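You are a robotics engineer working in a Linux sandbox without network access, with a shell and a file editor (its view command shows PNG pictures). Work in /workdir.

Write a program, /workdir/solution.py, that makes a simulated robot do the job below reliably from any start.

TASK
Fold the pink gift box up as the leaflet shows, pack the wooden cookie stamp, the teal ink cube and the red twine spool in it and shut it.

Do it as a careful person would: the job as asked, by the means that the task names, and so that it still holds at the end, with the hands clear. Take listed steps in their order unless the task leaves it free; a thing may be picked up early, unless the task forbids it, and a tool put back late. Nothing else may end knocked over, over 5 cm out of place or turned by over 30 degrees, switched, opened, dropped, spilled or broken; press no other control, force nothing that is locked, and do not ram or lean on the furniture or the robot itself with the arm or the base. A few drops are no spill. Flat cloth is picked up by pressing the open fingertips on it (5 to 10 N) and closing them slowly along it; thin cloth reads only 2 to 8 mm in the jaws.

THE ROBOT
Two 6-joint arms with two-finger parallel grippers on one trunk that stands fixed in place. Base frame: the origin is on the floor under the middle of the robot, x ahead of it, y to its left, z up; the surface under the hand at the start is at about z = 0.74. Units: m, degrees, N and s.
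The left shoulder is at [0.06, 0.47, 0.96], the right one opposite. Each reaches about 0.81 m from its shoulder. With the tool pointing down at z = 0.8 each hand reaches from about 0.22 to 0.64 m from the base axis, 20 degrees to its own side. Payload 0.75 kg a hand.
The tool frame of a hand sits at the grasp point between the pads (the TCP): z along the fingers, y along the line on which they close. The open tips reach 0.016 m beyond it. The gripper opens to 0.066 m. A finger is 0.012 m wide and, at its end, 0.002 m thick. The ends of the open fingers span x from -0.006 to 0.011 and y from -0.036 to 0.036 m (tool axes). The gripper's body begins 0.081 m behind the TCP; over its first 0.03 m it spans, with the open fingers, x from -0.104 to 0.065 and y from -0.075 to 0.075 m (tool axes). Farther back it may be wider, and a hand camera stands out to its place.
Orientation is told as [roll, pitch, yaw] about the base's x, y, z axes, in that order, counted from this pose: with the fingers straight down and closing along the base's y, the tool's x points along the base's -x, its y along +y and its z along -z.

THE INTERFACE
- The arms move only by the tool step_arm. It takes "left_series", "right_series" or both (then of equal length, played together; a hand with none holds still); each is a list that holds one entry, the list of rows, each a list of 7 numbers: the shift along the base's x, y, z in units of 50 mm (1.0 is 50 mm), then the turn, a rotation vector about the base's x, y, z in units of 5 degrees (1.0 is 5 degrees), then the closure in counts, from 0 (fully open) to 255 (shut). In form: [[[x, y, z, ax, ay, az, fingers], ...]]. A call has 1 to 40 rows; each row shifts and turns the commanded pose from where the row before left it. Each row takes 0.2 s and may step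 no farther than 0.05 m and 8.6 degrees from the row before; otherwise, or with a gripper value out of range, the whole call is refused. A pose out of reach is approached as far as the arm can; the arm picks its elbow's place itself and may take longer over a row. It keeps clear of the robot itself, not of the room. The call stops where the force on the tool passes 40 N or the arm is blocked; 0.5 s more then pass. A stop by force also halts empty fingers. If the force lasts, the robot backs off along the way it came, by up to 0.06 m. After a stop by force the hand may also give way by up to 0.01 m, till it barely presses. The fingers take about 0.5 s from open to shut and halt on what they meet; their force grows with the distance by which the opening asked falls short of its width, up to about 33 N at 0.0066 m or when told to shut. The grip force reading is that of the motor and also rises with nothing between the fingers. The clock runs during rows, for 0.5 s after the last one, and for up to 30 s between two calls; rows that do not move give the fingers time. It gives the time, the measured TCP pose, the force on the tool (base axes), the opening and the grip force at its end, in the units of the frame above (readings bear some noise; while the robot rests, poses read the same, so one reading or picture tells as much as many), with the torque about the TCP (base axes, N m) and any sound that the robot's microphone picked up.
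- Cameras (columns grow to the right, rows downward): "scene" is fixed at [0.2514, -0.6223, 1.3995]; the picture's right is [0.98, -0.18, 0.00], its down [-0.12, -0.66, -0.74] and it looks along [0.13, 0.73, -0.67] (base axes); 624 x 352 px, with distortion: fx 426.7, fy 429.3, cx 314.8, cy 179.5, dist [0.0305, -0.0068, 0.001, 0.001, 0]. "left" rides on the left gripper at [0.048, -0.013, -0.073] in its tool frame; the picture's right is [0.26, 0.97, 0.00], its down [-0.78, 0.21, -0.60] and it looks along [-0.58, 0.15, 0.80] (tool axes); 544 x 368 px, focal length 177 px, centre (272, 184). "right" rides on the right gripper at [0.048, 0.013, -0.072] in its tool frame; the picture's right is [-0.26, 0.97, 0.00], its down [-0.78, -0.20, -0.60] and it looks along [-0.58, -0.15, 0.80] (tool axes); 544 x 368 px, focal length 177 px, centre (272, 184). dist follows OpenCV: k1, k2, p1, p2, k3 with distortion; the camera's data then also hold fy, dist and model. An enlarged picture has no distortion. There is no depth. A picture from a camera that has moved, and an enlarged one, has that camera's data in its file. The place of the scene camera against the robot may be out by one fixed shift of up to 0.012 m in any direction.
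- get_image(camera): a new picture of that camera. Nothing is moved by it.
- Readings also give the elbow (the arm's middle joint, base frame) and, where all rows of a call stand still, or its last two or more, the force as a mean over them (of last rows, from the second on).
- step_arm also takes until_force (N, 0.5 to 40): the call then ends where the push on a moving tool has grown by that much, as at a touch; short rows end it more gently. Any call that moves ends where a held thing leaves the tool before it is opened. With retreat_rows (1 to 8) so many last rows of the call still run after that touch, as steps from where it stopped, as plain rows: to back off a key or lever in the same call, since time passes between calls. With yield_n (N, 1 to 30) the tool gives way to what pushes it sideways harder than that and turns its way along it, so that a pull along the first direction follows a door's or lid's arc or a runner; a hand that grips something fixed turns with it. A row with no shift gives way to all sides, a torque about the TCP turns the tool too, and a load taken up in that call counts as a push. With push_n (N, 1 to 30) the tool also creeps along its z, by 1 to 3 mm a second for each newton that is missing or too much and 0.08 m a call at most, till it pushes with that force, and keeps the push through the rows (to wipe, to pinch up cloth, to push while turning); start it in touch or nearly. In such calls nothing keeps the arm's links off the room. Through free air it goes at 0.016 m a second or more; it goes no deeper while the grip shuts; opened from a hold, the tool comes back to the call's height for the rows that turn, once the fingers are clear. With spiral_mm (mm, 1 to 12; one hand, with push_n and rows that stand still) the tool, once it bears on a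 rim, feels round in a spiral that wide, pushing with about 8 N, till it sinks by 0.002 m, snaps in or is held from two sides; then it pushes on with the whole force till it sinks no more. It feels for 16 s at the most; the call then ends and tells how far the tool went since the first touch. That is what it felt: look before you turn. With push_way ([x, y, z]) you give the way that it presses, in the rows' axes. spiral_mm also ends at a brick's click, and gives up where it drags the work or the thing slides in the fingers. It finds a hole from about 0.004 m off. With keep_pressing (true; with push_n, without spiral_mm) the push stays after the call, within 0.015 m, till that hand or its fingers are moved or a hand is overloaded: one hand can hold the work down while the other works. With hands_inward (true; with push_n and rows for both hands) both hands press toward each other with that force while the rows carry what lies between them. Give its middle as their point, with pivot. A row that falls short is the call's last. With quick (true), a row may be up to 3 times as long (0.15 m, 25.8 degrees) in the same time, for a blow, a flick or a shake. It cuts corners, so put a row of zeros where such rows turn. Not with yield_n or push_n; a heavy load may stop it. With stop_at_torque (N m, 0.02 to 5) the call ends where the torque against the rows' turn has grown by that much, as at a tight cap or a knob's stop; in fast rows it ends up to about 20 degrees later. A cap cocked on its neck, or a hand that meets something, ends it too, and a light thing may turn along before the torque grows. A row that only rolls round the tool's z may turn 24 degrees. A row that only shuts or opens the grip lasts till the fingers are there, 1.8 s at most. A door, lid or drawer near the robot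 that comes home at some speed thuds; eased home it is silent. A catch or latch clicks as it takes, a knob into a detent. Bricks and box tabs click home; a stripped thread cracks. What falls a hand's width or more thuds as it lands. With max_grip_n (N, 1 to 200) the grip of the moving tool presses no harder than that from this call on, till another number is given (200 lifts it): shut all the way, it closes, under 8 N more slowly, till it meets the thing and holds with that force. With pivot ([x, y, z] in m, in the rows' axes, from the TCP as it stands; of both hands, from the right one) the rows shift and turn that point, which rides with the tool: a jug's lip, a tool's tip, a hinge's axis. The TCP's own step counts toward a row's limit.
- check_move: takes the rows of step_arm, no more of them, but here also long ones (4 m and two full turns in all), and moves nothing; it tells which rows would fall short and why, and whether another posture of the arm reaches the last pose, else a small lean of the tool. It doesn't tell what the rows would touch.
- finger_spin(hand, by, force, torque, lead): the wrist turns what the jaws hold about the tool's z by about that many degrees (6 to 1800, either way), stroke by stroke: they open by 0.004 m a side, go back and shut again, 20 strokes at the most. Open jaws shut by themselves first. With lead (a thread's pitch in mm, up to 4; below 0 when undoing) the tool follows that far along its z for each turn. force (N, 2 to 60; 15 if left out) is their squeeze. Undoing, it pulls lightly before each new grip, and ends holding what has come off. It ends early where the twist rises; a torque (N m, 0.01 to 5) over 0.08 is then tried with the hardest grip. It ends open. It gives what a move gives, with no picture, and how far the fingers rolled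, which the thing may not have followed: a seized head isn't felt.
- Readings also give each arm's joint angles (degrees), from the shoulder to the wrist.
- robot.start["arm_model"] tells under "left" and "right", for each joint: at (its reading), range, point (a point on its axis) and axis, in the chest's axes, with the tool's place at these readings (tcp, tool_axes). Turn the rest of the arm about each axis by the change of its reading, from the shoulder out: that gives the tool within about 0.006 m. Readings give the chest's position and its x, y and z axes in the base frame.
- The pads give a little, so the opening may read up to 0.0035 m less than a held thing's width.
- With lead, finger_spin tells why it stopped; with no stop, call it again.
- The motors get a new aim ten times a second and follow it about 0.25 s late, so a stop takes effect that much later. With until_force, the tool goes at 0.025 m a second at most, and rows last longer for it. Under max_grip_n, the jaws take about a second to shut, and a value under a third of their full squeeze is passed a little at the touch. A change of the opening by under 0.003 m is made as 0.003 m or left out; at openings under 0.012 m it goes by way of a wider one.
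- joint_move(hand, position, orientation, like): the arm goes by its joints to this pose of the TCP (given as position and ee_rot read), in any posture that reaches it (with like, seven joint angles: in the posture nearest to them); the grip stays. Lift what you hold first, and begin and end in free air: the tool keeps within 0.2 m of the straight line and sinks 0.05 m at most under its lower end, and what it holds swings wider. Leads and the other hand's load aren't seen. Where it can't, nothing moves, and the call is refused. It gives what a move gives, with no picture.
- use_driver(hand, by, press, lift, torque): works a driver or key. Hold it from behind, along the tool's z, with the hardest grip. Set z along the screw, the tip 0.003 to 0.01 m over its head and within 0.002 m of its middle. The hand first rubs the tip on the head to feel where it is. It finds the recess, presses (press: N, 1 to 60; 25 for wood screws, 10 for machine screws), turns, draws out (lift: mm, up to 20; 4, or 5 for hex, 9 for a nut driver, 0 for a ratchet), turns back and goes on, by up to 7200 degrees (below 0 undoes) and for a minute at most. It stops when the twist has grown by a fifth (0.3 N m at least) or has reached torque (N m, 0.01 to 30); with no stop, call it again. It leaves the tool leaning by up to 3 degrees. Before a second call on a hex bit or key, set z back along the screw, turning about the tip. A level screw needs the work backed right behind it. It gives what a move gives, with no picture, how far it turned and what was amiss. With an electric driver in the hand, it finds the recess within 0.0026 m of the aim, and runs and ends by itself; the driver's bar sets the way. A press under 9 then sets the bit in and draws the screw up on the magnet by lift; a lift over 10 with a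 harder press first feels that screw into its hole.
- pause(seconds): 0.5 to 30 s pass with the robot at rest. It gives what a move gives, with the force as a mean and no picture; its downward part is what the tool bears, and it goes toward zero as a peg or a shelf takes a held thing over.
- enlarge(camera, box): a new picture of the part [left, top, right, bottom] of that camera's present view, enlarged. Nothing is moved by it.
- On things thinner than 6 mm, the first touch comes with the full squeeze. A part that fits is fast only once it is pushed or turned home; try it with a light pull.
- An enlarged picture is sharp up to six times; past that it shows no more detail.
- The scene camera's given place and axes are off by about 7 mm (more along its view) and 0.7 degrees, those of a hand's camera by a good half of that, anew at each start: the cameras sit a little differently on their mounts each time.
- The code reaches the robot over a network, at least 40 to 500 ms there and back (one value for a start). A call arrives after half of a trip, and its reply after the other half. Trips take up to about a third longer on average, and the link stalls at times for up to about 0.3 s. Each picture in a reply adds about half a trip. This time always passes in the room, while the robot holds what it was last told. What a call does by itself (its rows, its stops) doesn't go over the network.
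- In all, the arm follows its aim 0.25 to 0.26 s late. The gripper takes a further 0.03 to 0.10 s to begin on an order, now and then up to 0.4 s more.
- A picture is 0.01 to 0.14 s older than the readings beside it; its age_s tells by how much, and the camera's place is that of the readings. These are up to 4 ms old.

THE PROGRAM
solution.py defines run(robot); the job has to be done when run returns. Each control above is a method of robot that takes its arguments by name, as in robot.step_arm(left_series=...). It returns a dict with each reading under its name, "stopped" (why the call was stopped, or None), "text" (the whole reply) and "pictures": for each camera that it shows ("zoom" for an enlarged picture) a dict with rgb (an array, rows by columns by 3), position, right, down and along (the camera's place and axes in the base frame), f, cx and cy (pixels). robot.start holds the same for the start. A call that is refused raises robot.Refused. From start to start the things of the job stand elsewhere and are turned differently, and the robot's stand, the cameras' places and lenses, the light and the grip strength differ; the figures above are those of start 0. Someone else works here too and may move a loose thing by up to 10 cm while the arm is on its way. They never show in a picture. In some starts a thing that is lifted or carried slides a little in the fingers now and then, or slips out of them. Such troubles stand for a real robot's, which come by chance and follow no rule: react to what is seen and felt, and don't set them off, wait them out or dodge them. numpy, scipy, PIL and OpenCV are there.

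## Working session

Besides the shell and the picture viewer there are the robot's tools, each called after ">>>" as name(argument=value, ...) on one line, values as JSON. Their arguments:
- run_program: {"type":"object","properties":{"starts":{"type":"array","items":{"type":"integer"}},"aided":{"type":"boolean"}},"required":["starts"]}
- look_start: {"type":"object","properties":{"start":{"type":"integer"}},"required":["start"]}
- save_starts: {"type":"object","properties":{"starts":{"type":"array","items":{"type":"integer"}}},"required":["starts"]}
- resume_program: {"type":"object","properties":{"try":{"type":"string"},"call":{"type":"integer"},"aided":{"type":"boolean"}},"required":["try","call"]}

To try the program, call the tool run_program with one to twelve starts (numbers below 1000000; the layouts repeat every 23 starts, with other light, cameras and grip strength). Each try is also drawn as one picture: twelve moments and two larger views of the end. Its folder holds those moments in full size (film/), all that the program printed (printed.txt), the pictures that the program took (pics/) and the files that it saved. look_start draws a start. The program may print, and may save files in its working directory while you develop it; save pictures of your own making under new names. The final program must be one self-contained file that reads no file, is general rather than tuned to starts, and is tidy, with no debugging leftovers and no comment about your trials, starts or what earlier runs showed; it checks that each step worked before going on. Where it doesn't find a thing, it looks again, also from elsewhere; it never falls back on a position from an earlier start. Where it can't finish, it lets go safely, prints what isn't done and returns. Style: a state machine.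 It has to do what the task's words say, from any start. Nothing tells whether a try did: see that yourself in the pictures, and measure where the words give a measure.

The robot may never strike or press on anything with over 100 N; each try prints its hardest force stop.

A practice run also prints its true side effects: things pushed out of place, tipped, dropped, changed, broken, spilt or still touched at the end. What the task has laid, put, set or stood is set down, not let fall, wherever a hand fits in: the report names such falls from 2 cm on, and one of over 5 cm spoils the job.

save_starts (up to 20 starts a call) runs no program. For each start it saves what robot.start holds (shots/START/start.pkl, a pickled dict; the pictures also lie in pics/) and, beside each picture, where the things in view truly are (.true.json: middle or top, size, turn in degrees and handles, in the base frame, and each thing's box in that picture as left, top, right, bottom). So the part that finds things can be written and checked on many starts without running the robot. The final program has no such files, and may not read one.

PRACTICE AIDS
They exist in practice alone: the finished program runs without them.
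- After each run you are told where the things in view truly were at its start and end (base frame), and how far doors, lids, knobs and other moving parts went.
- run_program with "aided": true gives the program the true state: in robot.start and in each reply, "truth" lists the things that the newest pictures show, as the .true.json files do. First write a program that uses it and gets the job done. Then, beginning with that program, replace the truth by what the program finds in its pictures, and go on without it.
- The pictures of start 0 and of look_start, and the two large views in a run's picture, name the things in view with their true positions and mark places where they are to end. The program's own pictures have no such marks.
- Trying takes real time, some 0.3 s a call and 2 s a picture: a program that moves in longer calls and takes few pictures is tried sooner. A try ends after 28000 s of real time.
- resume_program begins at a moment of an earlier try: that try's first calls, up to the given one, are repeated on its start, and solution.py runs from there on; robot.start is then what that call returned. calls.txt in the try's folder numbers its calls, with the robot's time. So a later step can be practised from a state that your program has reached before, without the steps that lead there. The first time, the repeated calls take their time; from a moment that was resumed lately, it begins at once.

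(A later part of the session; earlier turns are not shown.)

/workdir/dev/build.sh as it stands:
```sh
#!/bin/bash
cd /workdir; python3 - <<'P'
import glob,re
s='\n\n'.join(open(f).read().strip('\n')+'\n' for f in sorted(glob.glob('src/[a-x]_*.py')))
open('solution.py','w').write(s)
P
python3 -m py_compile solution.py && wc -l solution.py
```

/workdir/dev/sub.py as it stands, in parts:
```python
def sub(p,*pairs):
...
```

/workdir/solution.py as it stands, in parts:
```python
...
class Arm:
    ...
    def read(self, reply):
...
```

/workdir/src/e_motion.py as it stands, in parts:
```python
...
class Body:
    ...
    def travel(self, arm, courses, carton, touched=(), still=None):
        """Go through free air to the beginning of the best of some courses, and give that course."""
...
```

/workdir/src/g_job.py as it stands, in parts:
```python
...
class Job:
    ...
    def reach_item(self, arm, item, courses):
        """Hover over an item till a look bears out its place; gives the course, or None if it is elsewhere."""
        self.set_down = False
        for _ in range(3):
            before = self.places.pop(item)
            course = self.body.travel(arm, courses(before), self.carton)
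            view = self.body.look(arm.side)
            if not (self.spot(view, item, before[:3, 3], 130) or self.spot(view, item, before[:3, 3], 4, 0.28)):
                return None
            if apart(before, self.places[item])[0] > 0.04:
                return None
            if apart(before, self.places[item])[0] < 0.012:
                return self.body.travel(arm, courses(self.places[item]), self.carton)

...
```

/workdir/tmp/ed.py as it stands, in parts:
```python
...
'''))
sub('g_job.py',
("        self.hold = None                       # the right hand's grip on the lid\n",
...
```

View /workdir/tmp/a.png

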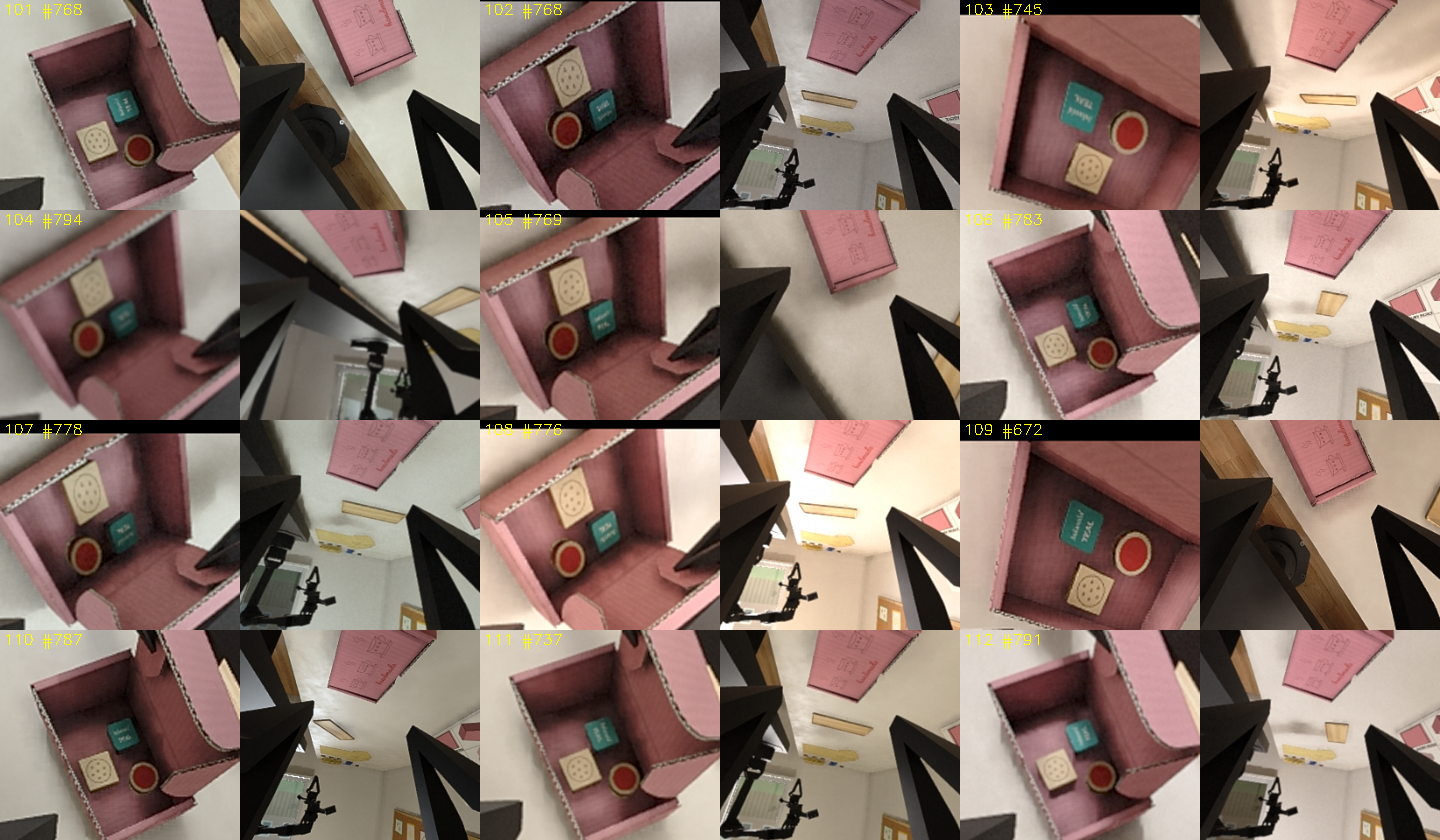

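```bash
cd /workdir && cat src/a_geometry.py src/b_arm.py src/e_motion.py | cut -c1-170
```

```text
"""Folds the pink gift box, packs the stamp, the ink cube and the twine spool in it, and shuts it.

The class Job, near the end, is the state machine. Both hands first look at the flat blank from many sides, which
calibrates arms and cameras. The left hand then does the folding while the right one holds the box: back wall, front
wall, and for each side its ears, its outer wall and its inner wall, till the tabs click. The items are set in one by
one, by way of a spot between the hands where the left one cannot reach them. Last come tuck, wings and lid.
A model of the box is fitted to new pictures after each step, and a step that has not worked is done again.

Lengths are in metres and angles in degrees, but for joint angles and the box's yaw (radians) and where mm are named.
"""

import re
from collections import Counter
from contextlib import contextmanager, suppress
from copy import copy
from itertools import product
from typing import NamedTuple

import cv2
import numpy as np
from scipy.ndimage import map_coordinates
from scipy.spatial.distance import cdist
from scipy.spatial.transform import Rotation

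MM = 0.001
TABLE = 0.74
CARD = 0.003
SIDES = ("left", "right")
X, Y, Z = np.eye(3)
DOWN = np.diag([-1.0, 1.0, -1.0])          # tool axes with the fingers straight down
TIP = np.array([0.0025, 0.0, 0.016])       # middle of the fingertips in the tool frame
OPEN_GAP = 0.066
STAND = (0.15, 0.83)                       # front edge and top of the plate that the arms stand on
GUARD = 0.022                              # the arms refuse to come nearer to it


# Geometry

def unit(v):
    v = np.asarray(v, float)
    return v / np.linalg.norm(v)


def cross(a, b):
    a, b = np.asarray(a, float), np.asarray(b, float)
    return a[..., [1, 2, 0]] * b[..., [2, 0, 1]] - a[..., [2, 0, 1]] * b[..., [1, 2, 0]]


def rotation(v):
    """Matrix of a rotation vector."""
    x, y, z = v
    angle = (x * x + y * y + z * z) ** 0.5
    if angle < 1e-12:
        return np.eye(3)
    k = np.array([[0, -z, y], [z, 0, -x], [-y, x, 0]]) / angle
    return np.eye(3) + np.sin(angle) * k + (1 - np.cos(angle)) * k @ k


def turn(axis, degrees):
    return rotation(np.asarray(axis, float) * np.radians(degrees))


def rotvec(matrix):
    return Rotation.from_matrix(matrix).as_rotvec()


def frame(position=(0, 0, 0), axes=None):
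    t = np.eye(4)
    t[:3, 3] = position
    if axes is not None:
        t[:3, :3] = axes
    return t


def apply(t, points):
    return np.asarray(points, float) @ t[:3, :3].T + t[:3, 3]


def inverse(t):
    return frame(-t[:3, :3].T @ t[:3, 3], t[:3, :3].T)


def blend(a, b, share):
    step = rotvec(b[:3, :3] @ a[:3, :3].T)
    return frame(a[:3, 3] + share * (b[:3, 3] - a[:3, 3]), rotation(share * step) @ a[:3, :3])


def apart(a, b):
    """Distance (m) and angle (degrees) between two frames."""
    cosine = (np.trace(a[:3, :3].T @ b[:3, :3]) - 1) / 2
    return np.linalg.norm(a[:3, 3] - b[:3, 3]), np.degrees(np.arccos(np.clip(cosine, -1, 1)))


def tool_axes(along, closing):
    """Tool axes with the fingers pointing along one direction and closing near another."""
    z = unit(along)
    y = unit(closing - np.dot(closing, z) * z)
    return np.column_stack([cross(y, z), y, z])


# The arms

def discomfort(margins):
    """Cost of margins that are ample at 1 and used up at 0."""
    return float((np.maximum(1 - np.array(margins), 0) ** 2).sum())


class Chain:
    """Kinematics of one arm, up to the middle of its fingertips."""

    JOINTS = [0, 1, 3, 4, 5, 6]

    def __init__(self, start, side):
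        model = start["arm_model"][side]
        chest = np.array(start["chest position"])
        self.rest = np.radians(model["at"])[self.JOINTS]
        self.limits = np.radians(model["range"])[self.JOINTS]
        self.points = np.array(model["point"])[self.JOINTS] + chest
        self.axes = np.array([unit(model["axis"][j]) for j in self.JOINTS])
        axes = Rotation.from_matrix(np.array(model["tool_axes"]).T).as_matrix()
        self.tip = frame(np.array(model["tcp"]) + chest, axes) @ frame(TIP)
        self.upright = self.links(np.zeros(6))

    def links(self, q):
        """Tip frame, and each joint's point and axis."""
        r, t = np.eye(3), np.zeros(3)
        points, axes = np.empty((6, 3)), np.empty((6, 3))
        for j in range(6):
            points[j], axes[j] = r @ self.points[j] + t, r @ self.axes[j]
            r = r @ rotation(self.axes[j] * (q[j] - self.rest[j]))
            t = points[j] - r @ self.points[j]
        return frame(t, r) @ self.tip, points, axes

    def forward(self, q):
        return self.links(q)[0]

    def jacobian(self, q):
        pose, points, axes = self.links(q)
        return pose, np.vstack([cross(axes, pose[:3, 3] - points).T, axes.T])

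    def droop(self, q):
        """How far the arm's own weight pulls each joint past its command."""
        pose, points, axes = self.links(q)
        weights = [(1, 0.79, 0.3 * points[1] + 0.7 * points[2]), (2, 0.32, (points[2] + points[3]) / 2),
                   (3, 0.41, (points[3] + points[4]) / 2), (4, 0.12, points[4]),
                   (5, 0.6, apply(pose, [-0.015, 0, -0.115]))]
        torque = sum(cross(at - points, -9.81 * mass * Z) * (np.arange(6) <= last)[:, None]
                     for last, mass, at in weights)
        return (torque * axes).sum(1) * np.radians([0, 0.145, 0.19, 0.8, 0.8, 0])

    def solve(self, goal, q):
        """Joint angles nearest to q for a tip frame, and what is still missing (m)."""
        weights = np.array([1, 1, 1, 0.3, 0.3, 0.3])
        for _ in range(40):
            pose, jac = self.jacobian(q)
            miss = np.r_[goal[:3, 3] - pose[:3, 3], rotvec(goal[:3, :3] @ pose[:3, :3].T)] * weights
            if np.abs(miss).max() < 5e-6:
                break
            jac = jac * weights[:, None]
            step = np.linalg.solve(jac.T @ jac + 1e-5 * np.eye(6), jac.T @ miss)
            q = np.clip(q + step * min(1, 0.4 / np.abs(step).max()), *self.limits.T)
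        return q, np.linalg.norm(miss)

    def postures(self, poses):
        """Joint angles along some tip frames, and how badly the arm likes them (0 at best, 1 and more at a limit)."""
        poses = np.array(poses)
        tip, points, axes = self.upright
        upper, fore = points[2] - points[1], points[4] - points[2]
        a, b = np.linalg.norm(upper), np.linalg.norm(fore)
        reach = (poses @ np.r_[apply(inverse(tip), points[4]), 1])[:, :3] - points[1]
        d = np.linalg.norm(reach, axis=1)
        swing, slope = np.arctan2(reach[:, 1], reach[:, 0]), np.arccos(reach[:, 2] / d)
        shoulder = slope - np.arccos(np.clip((a * a + d * d - b * b) / (2 * a * d), -1, 1))
        forearm = slope + np.arccos(np.clip((b * b + d * d - a * a) / (2 * b * d), -1, 1))
        shoulder -= np.arctan2(upper[0], upper[2])
        wrist = Rotation.from_euler("ZY", np.c_[swing, forearm]).inv() * Rotation.from_matrix(
            poses[:, :3, :3] @ tip[:3, :3].T)
        q = np.c_[swing, shoulder, forearm - shoulder, wrist.as_euler("ZYZ")]
        options = []
        for flip in (0, 1):
            option = q * [1, 1, 1, 1, 1 - 2 * flip, 1] + flip * np.pi * np.array([0, 0, 0, 1, 0, 1])
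            rolls = np.unwrap(option[:, [3, 5]], axis=0)
            option[:, [3, 5]] = rolls - 2 * np.pi * np.round((rolls.max(0) + rolls.min(0)) / (4 * np.pi))
            option *= axes.sum(1).round()
            slack = np.degrees(np.minimum(option - self.limits[:, 0], self.limits[:, 1] - option)).min()
            whirl = np.degrees(np.abs(np.diff(option[:, 3]))).max(initial=0)
            ease = [(0.6 - d.max()) / 0.09, (d.min() - 0.17) / 0.08, slack / 15, 1.4 - whirl / 50,
                    0.3 + np.degrees(np.abs(option[:, 4])).min() / 30]
            options.append((discomfort(ease) + 0.01 * np.abs(option[:, 3]).mean(), option))
        return min(options, key=lambda pair: pair[0])


class Arm:
    """One arm: its calibration, its commanded pose and the play of its joints."""

    FRICTION = np.radians([0.2, 0.58, 0.45, 0.15, 0.1, 0.22])
    STIFFNESS = np.array([100, 390, 300, 60, 70, 20])

    def __init__(self, start, side):
        self.side = side
        self.chain = Chain(start, side)
        self.offset = np.zeros(6)              # true joint angles less the readings
        self.mount = np.zeros(6)               # shift and turn of the camera on its mount
        self.read(start)
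        self.command = frame(self.chain.forward(self.q - self.chain.droop(self.q))[:3, 3], DOWN)
        self.sag = np.zeros(6)                 # lead of the command that the model misses
        self.sense = np.zeros(6)               # which way each joint last went
        self.aim = self.q + self.offset
        self.strain = np.zeros(6)
        self.push = np.zeros(3)
        self.grip = 0
        self.astray = True                     # the command is not known exactly, as after a stop

    def read(self, reply):
        angles = Rotation.from_euler("xyz", reply[self.side + "_ee_rot"], degrees=True)
        self.reading = frame(reply[self.side + "_position"], angles.as_matrix() @ DOWN) @ frame(TIP)
        coarse = np.radians(reply[self.side + "_joint angles"])[Chain.JOINTS]
        pose, jac = self.chain.jacobian(coarse)
        miss = self.reading[:3, 3] - pose[:3, 3]
        self.q = coarse + jac[:3].T @ np.linalg.solve(jac[:3] @ jac[:3].T + 1e-4 * np.eye(3), miss)
        self.gap = reply[self.side + "_finger_gap"]
        self.force = np.array(reply[self.side + "_ft_force"])

    @property
    def rest_pose(self):
        return frame([0.3, 0.4 if self.side == "left" else -0.3, 0.98], DOWN)

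    @property
    def pose(self):
        """Where the fingertips truly are."""
        return self.chain.forward(self.q + self.offset)

    @property
    def target(self):
        """Where the fingertips were last sent."""
        return self.chain.forward(self.aim)

    def lead(self, aim, grip, push):
        """Aim at these true joint angles, this closure and this force on the work; gives the TCP pose to command."""
        strain = self.chain.jacobian(aim)[1][:3].T @ push / self.STIFFNESS
        moved = aim + strain - self.aim - self.strain
        self.sense = np.clip(self.sense + moved / np.radians(0.06), -1, 1)
        self.aim, self.strain, self.grip, self.push = aim, strain, grip, push
        lead = self.sag + strain + self.sense * self.FRICTION - self.chain.droop(aim)
        return self.chain.forward(aim - self.offset + lead) @ frame(-TIP)

    def row(self, aim, grip, push):
        """The step_arm row toward such an aim; what one row cannot hold is left for the next."""
        old, new = self.command @ frame(-TIP), self.lead(aim, grip, push)
        distance, angle = apart(old, new)
        new = blend(old, new, 1 / max(1, distance / 0.049, angle / 8.4))
        self.command = new @ frame(TIP)
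        shift = (new[:3, 3] - old[:3, 3]) / 0.05
        spin = np.degrees(rotvec(new[:3, :3] @ old[:3, :3].T)) / 5
        return [float(v) for v in np.r_[shift, spin]] + [int(round(grip))]

    def learn_sag(self, share):
        """After a move through free air, take up what the joints still lack."""
        self.sag = np.clip(self.sag + share * (self.aim - self.offset - self.q), -0.015, 0.015)

    def restart(self, sunk):
        """After a stop the command is the pose of that moment, from which the arm has sunk by a share of its droop."""
        self.command = self.chain.forward(self.q - sunk * self.chain.droop(self.q))
        self.aim, self.astray = self.q + self.offset, True
        self.sense, self.strain, self.push = np.zeros(6), np.zeros(6), np.zeros(3)


# Moving

class Trouble(Exception):
    """A step did not work."""


class Moved(Trouble):
    """A thing is not where it was seen."""


class Stance(NamedTuple):
    """Where a hand's fingertips are to be, its opening, and the force that it puts on the work."""
    pose: np.ndarray
    gap: float
    push: np.ndarray = np.zeros(3)


class Course(list):
    """Stances in their order, with the stages that they make up as attributes."""

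    def __init__(self, **stages):
        super().__init__(stance for stage in stages.values() for stance in stage)
        vars(self).update(stages)


def closure(gap):
    return 255 * (1 - np.clip(gap / OPEN_GAP, 0, 1))


def finger_size(depth):
    """Half the width, and the thickness, of a finger so many millimetres from its end."""
    return 6 + 24 * min(depth / 52, 1), 2 + 25 * min(depth / 52, 1)


def hand_balls():
    """Balls that fill a shut hand: centre in the tip frame, radius, and the way in which they open."""
    balls = []
    for depth, s, k in product((10, 20, 32, 46, 64, 84), (1, -1), (-1, 0, 1)):
        width, thickness = finger_size(depth)
        balls.append((k * (width - thickness / 2), s * thickness / 2, -depth, thickness / 2, s))
    balls += [(x, y, -114, 18, 0) for x, y in product((-15, 11), (-59, -30, 0, 30, 59))]
    balls += [(x, y, z, 16, 0) for x, y, z in product((-91, -65), (-10, 10), (-112, -135))]
    balls += [(47, y, -108, 17, 0) for y in (-14, 14)] + [(0, 0, z, 36, 0) for z in (-150, -185, -216)]
    return np.array(balls) * [MM, MM, MM, MM, 0.5]


HAND_BALLS = hand_balls()
ARM_RADII = np.r_[HAND_BALLS[:, 3], [0.033] * 5]
LEAST_BEND = np.radians(40)                # with a straighter elbow the force readings run wild


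def arm_balls(arm, q, gap):
    pose, joints, _ = arm.chain.links(q)
    forearm = joints[4] + np.linspace(0.15, 0.9, 5)[:, None] * (joints[2] - joints[4])
    return np.vstack([apply(pose, HAND_BALLS[:, :3] + gap * HAND_BALLS[:, 4:] * Y), forearm])


def room_left(centres, carton, touched=()):
    """Distance of points from the box's panels, but for those to be touched."""
    room = np.ones(centres.shape[:-1])
    for shape, name in product([carton, *carton.coming] if carton else (), PANELS):
        if name not in touched:
            beyond, height = shape.beside(name, centres)
            room = np.minimum(room, np.hypot(np.maximum(beyond, 0), height) - CARD / 2)
    return room


class Body:
    """Both arms and the cameras."""

    def __init__(self, robot):
        self.robot = robot
        self.arms = {side: Arm(robot.start, side) for side in SIDES}
        self.left, self.right = self.arms["left"], self.arms["right"]
        self.clicks = 0
        self.blocks = []                       # frames and half sizes of the things to keep clear of
        self.wary = True                       # the box lies loose, so somebody may have moved it

    def call(self, name, **arguments):
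        reply = getattr(self.robot, name)(**arguments)
        self.clicks += str(reply.get("heard")).count("click")
        if "left_position" in reply:
            for arm in self.arms.values():
                arm.read(reply)
        return reply

    def look(self, camera):
        self.call("pause", seconds=0.5)
        return View(self.call("get_image", camera=camera)["pictures"][camera], self.arms.get(camera))

    def trace(self, courses, speed):
        """Joint angles, closure and force for each row and arm, on straight lines through the stances."""
        paths = {arm: [] for arm in courses}
        last = {arm: Stance(arm.target, OPEN_GAP * (1 - arm.grip / 255), arm.push) for arm in courses}
        for stances in zip(*courses.values()):
            count = 1
            for arm, new in zip(courses, stances):
                distance, angle = apart(last[arm].pose, new.pose)
                count = max(count, distance / (0.2 * speed), angle / 6.5, abs(new.gap - last[arm].gap) / 0.022)
            count = int(np.ceil(count - 1e-6))
            for arm, new in zip(courses, stances):
                old, q = last[arm], paths[arm][-1][0] if paths[arm] else arm.aim
                for share in np.arange(1, count + 1) / count:
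                    q, miss = arm.chain.solve(blend(old.pose, new.pose, share), q)
                    if miss > 0.002:
                        raise Trouble(f"the {arm.side} hand does not reach {np.round(new.pose[:3, 3], 3)}")
                    gap, push = old.gap + share * (new.gap - old.gap), old.push + share * (new.push - old.push)
                    paths[arm].append((q, closure(gap), push))
                last[arm] = new
        return paths

    def play(self, paths, keep=False, **options):
        """Run joint paths, given by arm. A stop is passed over where a row falls barely short, or where a thing
        leaves fingers that are not to keep it; any other is trouble."""
        first, length = 0, max(len(path) for path in paths.values())
        while first < length:
            rows = range(first, min(first + 40, length))
            series = {arm.side + "_series": [[arm.row(*path[min(k, len(path) - 1)]) for k in rows]]
                      for arm, path in paths.items()}
            reply = self.call("step_arm", **series, **options)
            stopped, first = reply["stopped"], rows.stop
            if "out of reach" in reply["text"] and not stopped:
                for arm in paths:
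                    arm.restart(1.0)
                short = re.search(r"row (\d+): .*short by 0.0(0[0-4]\d*)? m and [0-5]\.\d+ deg", reply["text"])
                if not short:
                    raise Trouble("a hand fell short of its way")
                first = rows.start + int(short[1])
            if stopped:
                self.restart(paths)
                if "left the tool" not in stopped:
                    raise Trouble("a hand was stopped on its way")
                if keep:
                    raise Trouble("the fingers have lost their hold")
                first = rows.start + max(int(re.search(r"row (\d+)|$", stopped)[1] or 0) - 1, 1)

    def restart(self, moving):
        """A stop drops the commands of both arms; one that stood still takes up its place and its push again."""
        idle = {arm: (arm.aim, arm.push) for arm in self.arms.values() if arm not in moving}
        for arm in self.arms.values():
            arm.restart(1.0 if arm in idle else 0.45)
        for arm, (aim, push) in idle.items():
            self.play({arm: [(aim, arm.grip, share * push) for share in (0.5, 1)]})

    def swing(self, arm, aim):
        """Go by the joints, which alone gets the wrist safely through its straight posture; tells whether it went."""
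        state, goal = dict(vars(arm)), arm.lead(aim, arm.grip, np.zeros(3))
        angles = Rotation.from_matrix(goal[:3, :3] @ DOWN).as_euler("xyz", degrees=True)
        try:
            reply = self.call("joint_move", hand=arm.side, position=goal[:3, 3].tolist(), orientation=angles.tolist(),
                              like=np.insert(np.degrees(aim - arm.offset), 2, 0).tolist())
        except self.robot.Refused:
            vars(arm).update(state)
            return False
        if reply["stopped"]:
            self.restart([arm])
            raise Trouble("a hand was stopped on its way")
        arm.command, arm.astray = goal @ frame(TIP), False
        return True

    def go(self, courses, speed, **options):
        self.play(self.trace(courses, speed), **options)

    def move(self, arm, poses, speed=0.1, gap=None, push=(0, 0, 0), **options):
        gap = OPEN_GAP * (1 - arm.grip / 255) if gap is None else gap
        self.go({arm: [Stance(pose, gap, np.array(push, float)) for pose in poses]}, speed, **options)

    def follow(self, arm, stances, speed, lever=1.2, **options):
        """Go through stances at work that gives way together with the hand that holds it."""
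        holder = self.other(arm)
        origin, shift = holder.pose[:3, 3], np.eye(4)
        for stance in stances:
            self.go({arm: [stance._replace(pose=shift @ stance.pose)]}, speed, **options)
            shift = frame(lever * (holder.pose[:3, 3] - origin) * [1, 1, 0])

    def other(self, arm):
        return self.left if arm is self.right else self.right

    def clearances(self, arm, path, gaps, carton, touched=()):
        """For each set of joint angles, the room around the arm; the fingertips may come down to the table."""
        other = self.other(arm)
        centres = np.array([arm_balls(arm, q, gap) for q, gap in zip(path, gaps)])
        between = cdist(centres.reshape(-1, 3), arm_balls(other, other.aim, other.gap)) - ARM_RADII
        between = between.min(1).reshape(len(path), -1) - 0.012
        over_table = np.where(ARM_RADII > 0.01, centres[..., 2] - TABLE, 1)
        as_read = np.array([arm_balls(arm, q - arm.offset, OPEN_GAP) for q in path])
        stand = np.maximum(as_read[..., 0] - STAND[0], as_read[..., 2] - STAND[1]) - GUARD
        blocks = [(np.abs(apply(inverse(place), centres)) - half).max(-1) for place, half in self.blocks]
        rooms = [room_left(centres, carton, touched), between, over_table, stand, *blocks]
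        return (np.minimum.reduce(rooms) - ARM_RADII).min(1)

    def choose(self, arm, courses, carton, touched=(), still=None):
        """Of some courses, the one that leaves the arm most at ease, and its first joint angles.
        The box lies still for so many stances."""
        rated = sorted(((*arm.chain.postures([s.pose for s in course]), course) for course in courses),
                       key=lambda entry: entry[0])
        best = (np.inf, None, None)
        for cost, path, course in rated:
            if cost >= best[0]:
                break
            room = self.clearances(arm, path, [s.gap for s in course], carton, touched)[:still].min()
            best = min(best, (cost + discomfort([room / 0.01]), path[0], course), key=lambda entry: entry[0])
        self.cost = best[0]
        return best[2], arm.chain.solve(best[2][0].pose, best[1])[0]

    def route(self, arm, goal, gap, carton):
        """Joint angles, one set a row, of a way through free air to the goal's joint angles."""
        def lifted(q, height):
            lift = arm.chain.solve(raised(backed(arm.chain.forward(q), height / 3), height), q)[0]
            return lift + max(min(LEAST_BEND, q[2]) - lift[2], 0) * np.array([0, -0.5, 1, 0, -0.5 * np.cos(lift[3]), 0])

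        def rows(corners):
            path = [corners[0]]
            for a, b in zip(corners, corners[1:]):
                frames = [arm.chain.forward(a + s * (b - a)) for s in np.linspace(0, 1, 7)]
                distance, angle = 6 * np.max([apart(*pair) for pair in zip(frames, frames[1:])], 0)
                count = int(np.ceil(max(distance / 0.035, angle / 7, np.degrees(np.abs(b - a).max()) / 10)))
                path += [a + (b - a) * (k + 1) / count for k in range(count)]
            return path

        rest = arm.chain.postures([arm.rest_pose])[1][0]
        heights = sorted(product((0, 0.06, 0.14), repeat=2), key=sum)
        best = (-1, None)
        for via, (first, last) in product(([], [rest]), heights):
            path = rows([arm.aim, lifted(arm.aim, first), *via, lifted(goal, last), goal]) + [goal]
            room = self.clearances(arm, path, [gap] * len(path), carton)
            above = [apply(arm.chain.forward(q), [0, 0, 0])[2] - TABLE for q in path]
            room = np.minimum(room, above)
            best = max(best, (room.min() - min(0.015, room[0], room[-1]), path), key=lambda pair: pair[0])
            if best[0] > -0.002:
                break
        return best[1][1:]

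    def travel(self, arm, courses, carton, touched=(), still=None):
        """Go through free air to the beginning of the best of some courses, and give that course."""
        course, goal = self.choose(arm, courses, carton, touched, still)
        if apart(arm.chain.forward(goal), course[0].pose)[0] > 0.002:
            raise Trouble(f"the {arm.side} hand does not reach {np.round(course[0].pose[:3, 3], 3)}")
        path = self.route(arm, goal, max(course[0].gap, arm.gap), carton)
        straight = [k for k, q in enumerate(path) if abs(q[4]) < np.radians(14)]
        rows = [(q, closure(course[0].gap), np.zeros(3)) for q in path]
        if arm.astray and not straight:
            straight = [len(path) - 1]
        if straight:
            beyond = min(straight[-1] + 1, len(path) - 1)
            self.play({arm: rows[:straight[0]]})
            rows = rows[beyond if self.swing(arm, path[beyond]) else straight[0]:]
        self.play({arm: rows})
        return course

    def begin(self, arm, courses, carton, touched, still=None):
        """Travel to the best of some courses, and see that the box is still where it was."""
        course = self.travel(arm, courses, carton, touched, still)
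        if self.wary:
            views = [self.look(arm.side)]
            share, count = agreement(views, refine(views, carton, carton.shown, (6, 4)), carton.shown, 3)
            if count > 20 and share < 0.45:
                raise Moved("the box is not where it was")
        return course

    def lookouts(self, arm, carton, foci, leans, distances):
        """Tip frames in easy reach, with their joint angles, in which a hand points at one of some foci."""
        for focus, heading, lean, roll, distance in product(foci, range(0, 360, 45), leans, range(0, 360, 90), distances):
            pose = backed(frame(focus, hand_axes(heading, lean, roll)), distance)
            cost, path = arm.chain.postures([pose])
            if cost < 0.15 and path[0, 4] > 0 and self.clearances(arm, path, [OPEN_GAP], carton)[0] > 0.03:
                yield pose, path[0]

    def look_from(self, arm, pose, carton):
        self.travel(arm, [[Stance(pose, OPEN_GAP)]], carton)
        return self.look(arm.side)

    def park(self, arm, carton):
        self.travel(arm, [[Stance(arm.rest_pose, OPEN_GAP)]], carton)

    def press(self, arm, force, rows=3):
        """Bear on whatever the fingertips touch with this force."""
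        shares = np.arange(1, rows + 1) / rows
        self.play({arm: [(arm.aim, arm.grip, arm.push + s * (force - arm.push)) for s in shares]})

    def squeeze(self, arm, gap, rows=4, **options):
        """Open or shut the fingers where the hand is."""
        self.play({arm: [(arm.aim, closure(gap), arm.push)] * rows}, **options)

    def settle(self, arm, within=0.0008, tries=3):
        """In free air, close in on the last target."""
        for _ in range(tries):
            if not within < apart(arm.pose, arm.target)[0] < 0.02:
                break
            lack = arm.aim - arm.offset - arm.q
            arm.learn_sag(0.7)
            arm.sense = np.where(np.abs(lack) > np.radians(0.12), np.sign(lack), arm.sense)
            self.play({arm: [(arm.aim, arm.grip, arm.push)] * 2})
```

```bash
cd /workdir && python3 - <<'E'
import ast,re,collections
src=open('solution.py').read(); t=ast.parse(src)
names=collections.Counter(re.findall(r'[A-Za-z_]\w*',src))
for n in ast.walk(t):
    if isinstance(n,(ast.FunctionDef,ast.ClassDef)) and names[n.name]<2: print('unused def',n.name)
    if isinstance(n,ast.FunctionDef):
        used={x.id for x in ast.walk(n) if isinstance(x,ast.Name) and isinstance(x.ctx,ast.Load)}
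        for a in n.args.args:
            if a.arg not in used and a.arg!='self': print('unused arg',n.name,a.arg)
        for x in ast.walk(n):
            if isinstance(x,ast.Name) and isinstance(x.ctx,ast.Store) and x.id not in used and x.id!='_': print('unused var',n.name,x.id)
for n in t.body:
    if isinstance(n,ast.Assign):
        for x in ast.walk(n.targets[0]):
            if isinstance(x,ast.Name) and names[x.id]<2: print('unused const',x.id)
    if isinstance(n,(ast.Import,ast.ImportFrom)):
        for a in n.names:
            if names[(a.asname or a.name)]<2: print('unused import',a.name)
print('max line',max(map(len,src.split('\n'))))
E
grep -n -i -E "open\(|truth|pickle|debug|todo|trial|earlier run|start [0-9]|/workdir|import " solution.py; grep -n "print(" solution.py
```

```text
unused var reach_item course
max line 130
12:import re
13:from collections import Counter
14:from contextlib import contextmanager, suppress
15:from copy import copy
16:from itertools import product
17:from typing import NamedTuple
19:import cv2
20:import numpy as np
21:from scipy.ndimage import map_coordinates
22:from scipy.spatial.distance import cdist
23:from scipy.spatial.transform import Rotation
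1916:            print(f"{state.__name__}: {trouble}")
2094:            print(f"{self.stage[0]}: {trouble}")
2106:            print(f"recovering: {further}")
2114:                print(f"letting go: {trouble}")
2116:        print(f"Not done: {', '.join([*rest, 'shutting the lid'])}. The step {state.__name__} did not work.")
2410:        print("The box is packed and shut." if shut else "Not done: the lid is down, but a flap sticks out.")
```

```bash
cd /workdir && python3 - <<'E'
import sys; sys.path.insert(0,'dev')
from sub import sub
sub('g_job.py',('            course = self.body.travel(arm, courses(before), self.carton)\n','            self.body.travel(arm, courses(before), self.carton)\n'))
sub('e_motion.py',('        self.clicks = 0\n','        self.clicks = 0\n        self.cost = 0                          # how ill at ease the last chosen course leaves its arm\n'))
E
bash dev/build.sh && python3 dev/dry.py 3 2>&1 | tail -3 && cp solution.py keep/solution_098.py
```

```text
2428 solution.py
     lid=90 |375 220 -188  ~  
Not done: the lid is down, but a flap sticks out.
[559 1067s] end, real 52s
```

>>> run_program(starts=[113,114,115,116,117,118,119,120,121,122,123,124])

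```text
start 113: the program ran to its end; ended at 1475 s after 781 calls; force stops 0; side effects: none; picture: runs/098_start113/film.png
truly, at the start (base frame, m): pink gift box middle [0.435, 0.227, 0.741], turned -46.0 degrees; wooden cookie stamp middle [0.292, -0.113, 0.753], turned -84.0 degrees; pink gift box inside top [0.438, 0.23, 0.743], turned -46.0 degrees; teal ink cube middle [0.367, -0.106, 0.753], turned -84.0 degrees; red twine spool middle [0.441, -0.098, 0.753], turned -84.0 degrees; pink gift box front wall middle [0.371, 0.164, 0.741], turned to 0.0 degrees (shut 90.0, open 0.0); pink gift box left front ear middle [0.29, 0.248, 0.741], turned to -0.0 degrees (shut 90.0, open 0.0); pink gift box left outer wall middle [0.348, 0.316, 0.741], turned to -0.0 degrees (shut 90.0, open 0.0); narrow kit tray middle [0.367, -0.106, 0.745], turned -84.0 degrees; pink gift box right front ear middle [0.453, 0.082, 0.741], turned to -0.0 degrees (shut 90.0, open 0.0); pink gift box left wall top middle [0.324, 0.341, 0.741], turned to 0.0 degrees (shut 90.0, open 0.0); pink gift box back wall middle [0.5, 0.291, 0.741], turned to -0.0 degrees (shut 90.0, open 0.0); pink gift box right outer wall middle [0.523, 0.138, 0.741], turned to -0.0 degrees (shut 90.0, open 0.0); pink gift box left inner wall middle [0.3, 0.366, 0.741], turned to 0.0 degrees (shut 90.0, open 0.0); pink gift box left back ear middle [0.418, 0.372, 0.741], turned to 0.0 degrees (shut 90.0, open 0.0); pink gift box right wall top middle [0.547, 0.113, 0.741], turned to 0.0 degrees (shut 90.0, open 0.0)
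truly, at the end (base frame, m): pink gift box right wall top middle [0.366, 0.315, 0.805], turned to 80.7 degrees (shut 90.0, open 0.0); pink gift box right outer wall middle [0.367, 0.319, 0.773], turned to 89.6 degrees (shut 90.0, open 0.0); pink gift box right inner wall middle [0.365, 0.312, 0.775], turned to 98.6 degrees (shut 90.0, open 0.0); pink gift box lid middle [0.347, 0.227, 0.802], turned to 91.4 degrees (shut 90.0, open 0.0); pink gift box back wall middle [0.291, 0.239, 0.773], turned to 90.9 degrees (shut 90.0, open 0.0); pink gift box front wall middle [0.406, 0.215, 0.773], turned to 89.3 degrees (shut 90.0, open 0.0); narrow kit tray middle [0.367, -0.106, 0.745], turned -84.0 degrees; pink gift box left wall top middle [0.33, 0.139, 0.805], turned to 80.2 degrees (shut 90.0, open 0.0); pink gift box left lid wing middle [0.332, 0.152, 0.779], turned to 103.3 degrees (shut 90.0, open 0.0); pink gift box left inner wall middle [0.331, 0.142, 0.775], turned to 99.1 degrees (shut 90.0, open 0.0); pink gift box left outer wall middle [0.329, 0.135, 0.773], turned to 89.6 degrees (shut 90.0, open 0.0)
truly, parts that move: pink gift box front wall turns from 90 (shut) to 0 (open) degrees: 0 at the start, 0 to 153.5 on the way, 89.3 at the end; pink gift box left front ear turns from 90 (shut) to 0 (open) degrees: -0 at the start, -48.4 to 143.1 on the way, 89.5 at the end; pink gift box left outer wall turns from 90 (shut) to 0 (open) degrees: -0 at the start, -0 to 90.5 on the way, 89.6 at the end; pink gift box right front ear turns from 90 (shut) to 0 (open) degrees: -0 at the start, -48.4 to 139.5 on the way, 89.5 at the end; pink gift box left wall top turns from 90 (shut) to 0 (open) degrees: 0 at the start, 0 to 99.3 on the way, 80.2 at the end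; pink gift box back wall turns from 90 (shut) to 0 (open) degrees: -0 at the start, -0 to 91.2 on the way, 90.9 at the end; pink gift box right outer wall turns from 90 (shut) to 0 (open) degrees: -0 at the start, -0.5 to 90.4 on the way, 89.6 at the end; pink gift box left inner wall turns from 90 (shut) to 0 (open) degrees: 0 at the start, 0 to 110.4 on the way, 99.1 at the end
The box is packed and shut.

start 114: the program ran to its end; ended at 1665 s after 831 calls; force stops 0; side effects: none; picture: runs/098_start114/film.png
truly, at the start (base frame, m): pink gift box middle [0.351, 0.13, 0.741], turned -153.0 degrees; wooden cookie stamp middle [0.447, -0.292, 0.753], turned 66.0 degrees; pink gift box inside top [0.353, 0.127, 0.743], turned -153.0 degrees; teal ink cube middle [0.378, -0.261, 0.753], turned 66.0 degrees; red twine spool middle [0.31, -0.231, 0.753], turned 66.0 degrees; narrow kit tray middle [0.378, -0.261, 0.745], turned 66.0 degrees; pink gift box back wall middle [0.392, 0.05, 0.741], turned to -0.0 degrees (shut 90.0, open 0.0); pink gift box right outer wall middle [0.24, 0.073, 0.741], turned to -0.0 degrees (shut 90.0, open 0.0); pink gift box right back ear middle [0.288, -0.002, 0.741], turned to 0.0 degrees (shut 90.0, open 0.0); pink gift box front wall middle [0.31, 0.211, 0.741], turned to 0.0 degrees (shut 90.0, open 0.0); pink gift box right wall top middle [0.209, 0.057, 0.741], turned to 0.0 degrees (shut 90.0, open 0.0); pink gift box right front ear middle [0.207, 0.157, 0.741], turned to -0.0 degrees (shut 90.0, open 0.0); pink gift box left outer wall middle [0.462, 0.188, 0.741], turned to -0.0 degrees (shut 90.0, open 0.0); pink gift box lid middle [0.433, -0.029, 0.741], turned to -0.0 degrees (shut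 90.0, open 0.0); pink gift box left back ear middle [0.495, 0.104, 0.741], turned to 0.0 degrees (shut 90.0, open 0.0); pink gift box right inner wall middle [0.178, 0.042, 0.741], turned to 0.0 degrees (shut 90.0, open 0.0)
truly, at the end (base frame, m): pink gift box right wall top middle [0.378, 0.31, 0.805], turned to 80.7 degrees (shut 90.0, open 0.0); pink gift box right outer wall middle [0.378, 0.313, 0.773], turned to 89.6 degrees (shut 90.0, open 0.0); pink gift box right inner wall middle [0.377, 0.306, 0.775], turned to 98.5 degrees (shut 90.0, open 0.0); narrow kit tray middle [0.378, -0.261, 0.745], turned 66.0 degrees; pink gift box lid middle [0.366, 0.22, 0.802], turned to 91.5 degrees (shut 90.0, open 0.0); pink gift box back wall middle [0.308, 0.228, 0.773], turned to 90.8 degrees (shut 90.0, open 0.0); pink gift box front wall middle [0.425, 0.212, 0.773], turned to 89.3 degrees (shut 90.0, open 0.0); pink gift box left wall top middle [0.355, 0.131, 0.805], turned to 81.8 degrees (shut 90.0, open 0.0); pink gift box left lid wing middle [0.355, 0.144, 0.779], turned to 103.3 degrees (shut 90.0, open 0.0); pink gift box left inner wall middle [0.355, 0.134, 0.774], turned to 97.4 degrees (shut 90.0, open 0.0); pink gift box left outer wall middle [0.354, 0.127, 0.773], turned to 89.6 degrees (shut 90.0, open 0.0)
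truly, parts that move: pink gift box back wall turns from 90 (shut) to 0 (open) degrees: -0 at the start, -0.1 to 91.2 on the way, 90.8 at the end; pink gift box right outer wall turns from 90 (shut) to 0 (open) degrees: -0 at the start, -0 to 90.4 on the way, 89.6 at the end; pink gift box right back ear turns from 90 (shut) to 0 (open) degrees: 0 at the start, -2.4 to 153.6 on the way, 89.5 at the end; pink gift box front wall turns from 90 (shut) to 0 (open) degrees: 0 at the start, 0 to 154.6 on the way, 89.3 at the end; pink gift box right wall top turns from 90 (shut) to 0 (open) degrees: 0 at the start, -0.3 to 99.7 on the way, 80.7 at the end; pink gift box right front ear turns from 90 (shut) to 0 (open) degrees: -0 at the start, -52.3 to 141.5 on the way, 89.5 at the end; pink gift box left outer wall turns from 90 (shut) to 0 (open) degrees: -0 at the start, -0.9 to 90.5 on the way, 89.6 at the end; pink gift box lid turns from 90 (shut) to 0 (open) degrees: -0 at the start, -0.5 to 91.5 on the way, 91.5 at the end
The box is packed and shut.

start 115: the program ran to its end; ended at 1657 s after 754 calls; force stops 0; side effects: none; picture: runs/098_start115/film.png
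truly, at the start (base frame, m): pink gift box middle [0.318, 0.237, 0.741], turned -115.0 degrees; wooden cookie stamp middle [0.461, -0.267, 0.753], turned 33.0 degrees; pink gift box inside top [0.322, 0.235, 0.743], turned -115.0 degrees; teal ink cube middle [0.42, -0.205, 0.753], turned 33.0 degrees; red twine spool middle [0.378, -0.142, 0.753], turned 33.0 degrees; pink gift box back wall middle [0.4, 0.198, 0.741], turned to -0.0 degrees (shut 90.0, open 0.0); pink gift box right back ear middle [0.349, 0.093, 0.741], turned to 0.0 degrees (shut 90.0, open 0.0); pink gift box lid middle [0.481, 0.16, 0.741], turned to -0.0 degrees (shut 90.0, open 0.0); pink gift box right outer wall middle [0.265, 0.124, 0.741], turned to -0.0 degrees (shut 90.0, open 0.0); pink gift box right lid wing middle [0.436, 0.064, 0.741], turned to 0.0 degrees (shut 90.0, open 0.0); pink gift box left back ear middle [0.448, 0.304, 0.741], turned to 0.0 degrees (shut 90.0, open 0.0); pink gift box right wall top middle [0.25, 0.092, 0.741], turned to 0.0 degrees (shut 90.0, open 0.0); pink gift box front wall middle [0.237, 0.275, 0.741], turned to 0.0 degrees (shut 90.0, open 0.0); pink gift box left outer wall middle [0.372, 0.35, 0.741], turned to -0.0 degrees (shut 90.0, open 0.0); pink gift box left lid wing middle [0.526, 0.255, 0.741], turned to 0.0 degrees (shut 90.0, open 0.0); pink gift box right inner wall middle [0.235, 0.061, 0.741], turned to 0.0 degrees (shut 90.0, open 0.0)
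truly, at the end (base frame, m): pink gift box right wall top middle [0.38, 0.308, 0.805], turned to 90.2 degrees (shut 90.0, open 0.0); pink gift box right lid wing middle [0.377, 0.295, 0.779], turned to 103.3 degrees (shut 90.0, open 0.0); pink gift box right outer wall middle [0.38, 0.311, 0.773], turned to 89.6 degrees (shut 90.0, open 0.0); pink gift box right inner wall middle [0.379, 0.304, 0.773], turned to 89.2 degrees (shut 90.0, open 0.0); pink gift box lid middle [0.366, 0.219, 0.802], turned to 91.5 degrees (shut 90.0, open 0.0); pink gift box back wall middle [0.309, 0.227, 0.773], turned to 90.8 degrees (shut 90.0, open 0.0); narrow kit tray middle [0.419, -0.204, 0.745], turned 33.0 degrees; pink gift box front wall middle [0.426, 0.21, 0.773], turned to 89.4 degrees (shut 90.0, open 0.0); pink gift box left wall top middle [0.354, 0.13, 0.805], turned to 84.2 degrees (shut 90.0, open 0.0); pink gift box left inner wall middle [0.354, 0.133, 0.774], turned to 95.1 degrees (shut 90.0, open 0.0); pink gift box left outer wall middle [0.353, 0.126, 0.773], turned to 89.6 degrees (shut 90.0, open 0.0)
truly, parts that move: pink gift box back wall turns from 90 (shut) to 0 (open) degrees: -0 at the start, -0.1 to 91.2 on the way, 90.8 at the end; pink gift box right back ear turns from 90 (shut) to 0 (open) degrees: 0 at the start, -0.9 to 154 on the way, 89.5 at the end; pink gift box lid turns from 90 (shut) to 0 (open) degrees: -0 at the start, -1.3 to 91.5 on the way, 91.5 at the end; pink gift box right outer wall turns from 90 (shut) to 0 (open) degrees: -0 at the start, -0 to 90.5 on the way, 89.6 at the end; pink gift box right lid wing turns from 90 (shut) to 0 (open) degrees: 0 at the start, -0.1 to 172 on the way, 103.3 at the end; pink gift box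 left back ear turns from 90 (shut) to 0 (open) degrees: 0 at the start, -0.8 to 155.9 on the way, 89.5 at the end; pink gift box right wall top turns from 90 (shut) to 0 (open) degrees: 0 at the start, -0.3 to 99.8 on the way, 90.2 at the end; pink gift box front wall turns from 90 (shut) to 0 (open) degrees: 0 at the start, 0 to 154.9 on the way, 89.4 at the end
The box is packed and shut.

start 116: the program ran to its end; ended at 1381 s after 736 calls; force stops 0; side effects: none; picture: runs/098_start116/film.png
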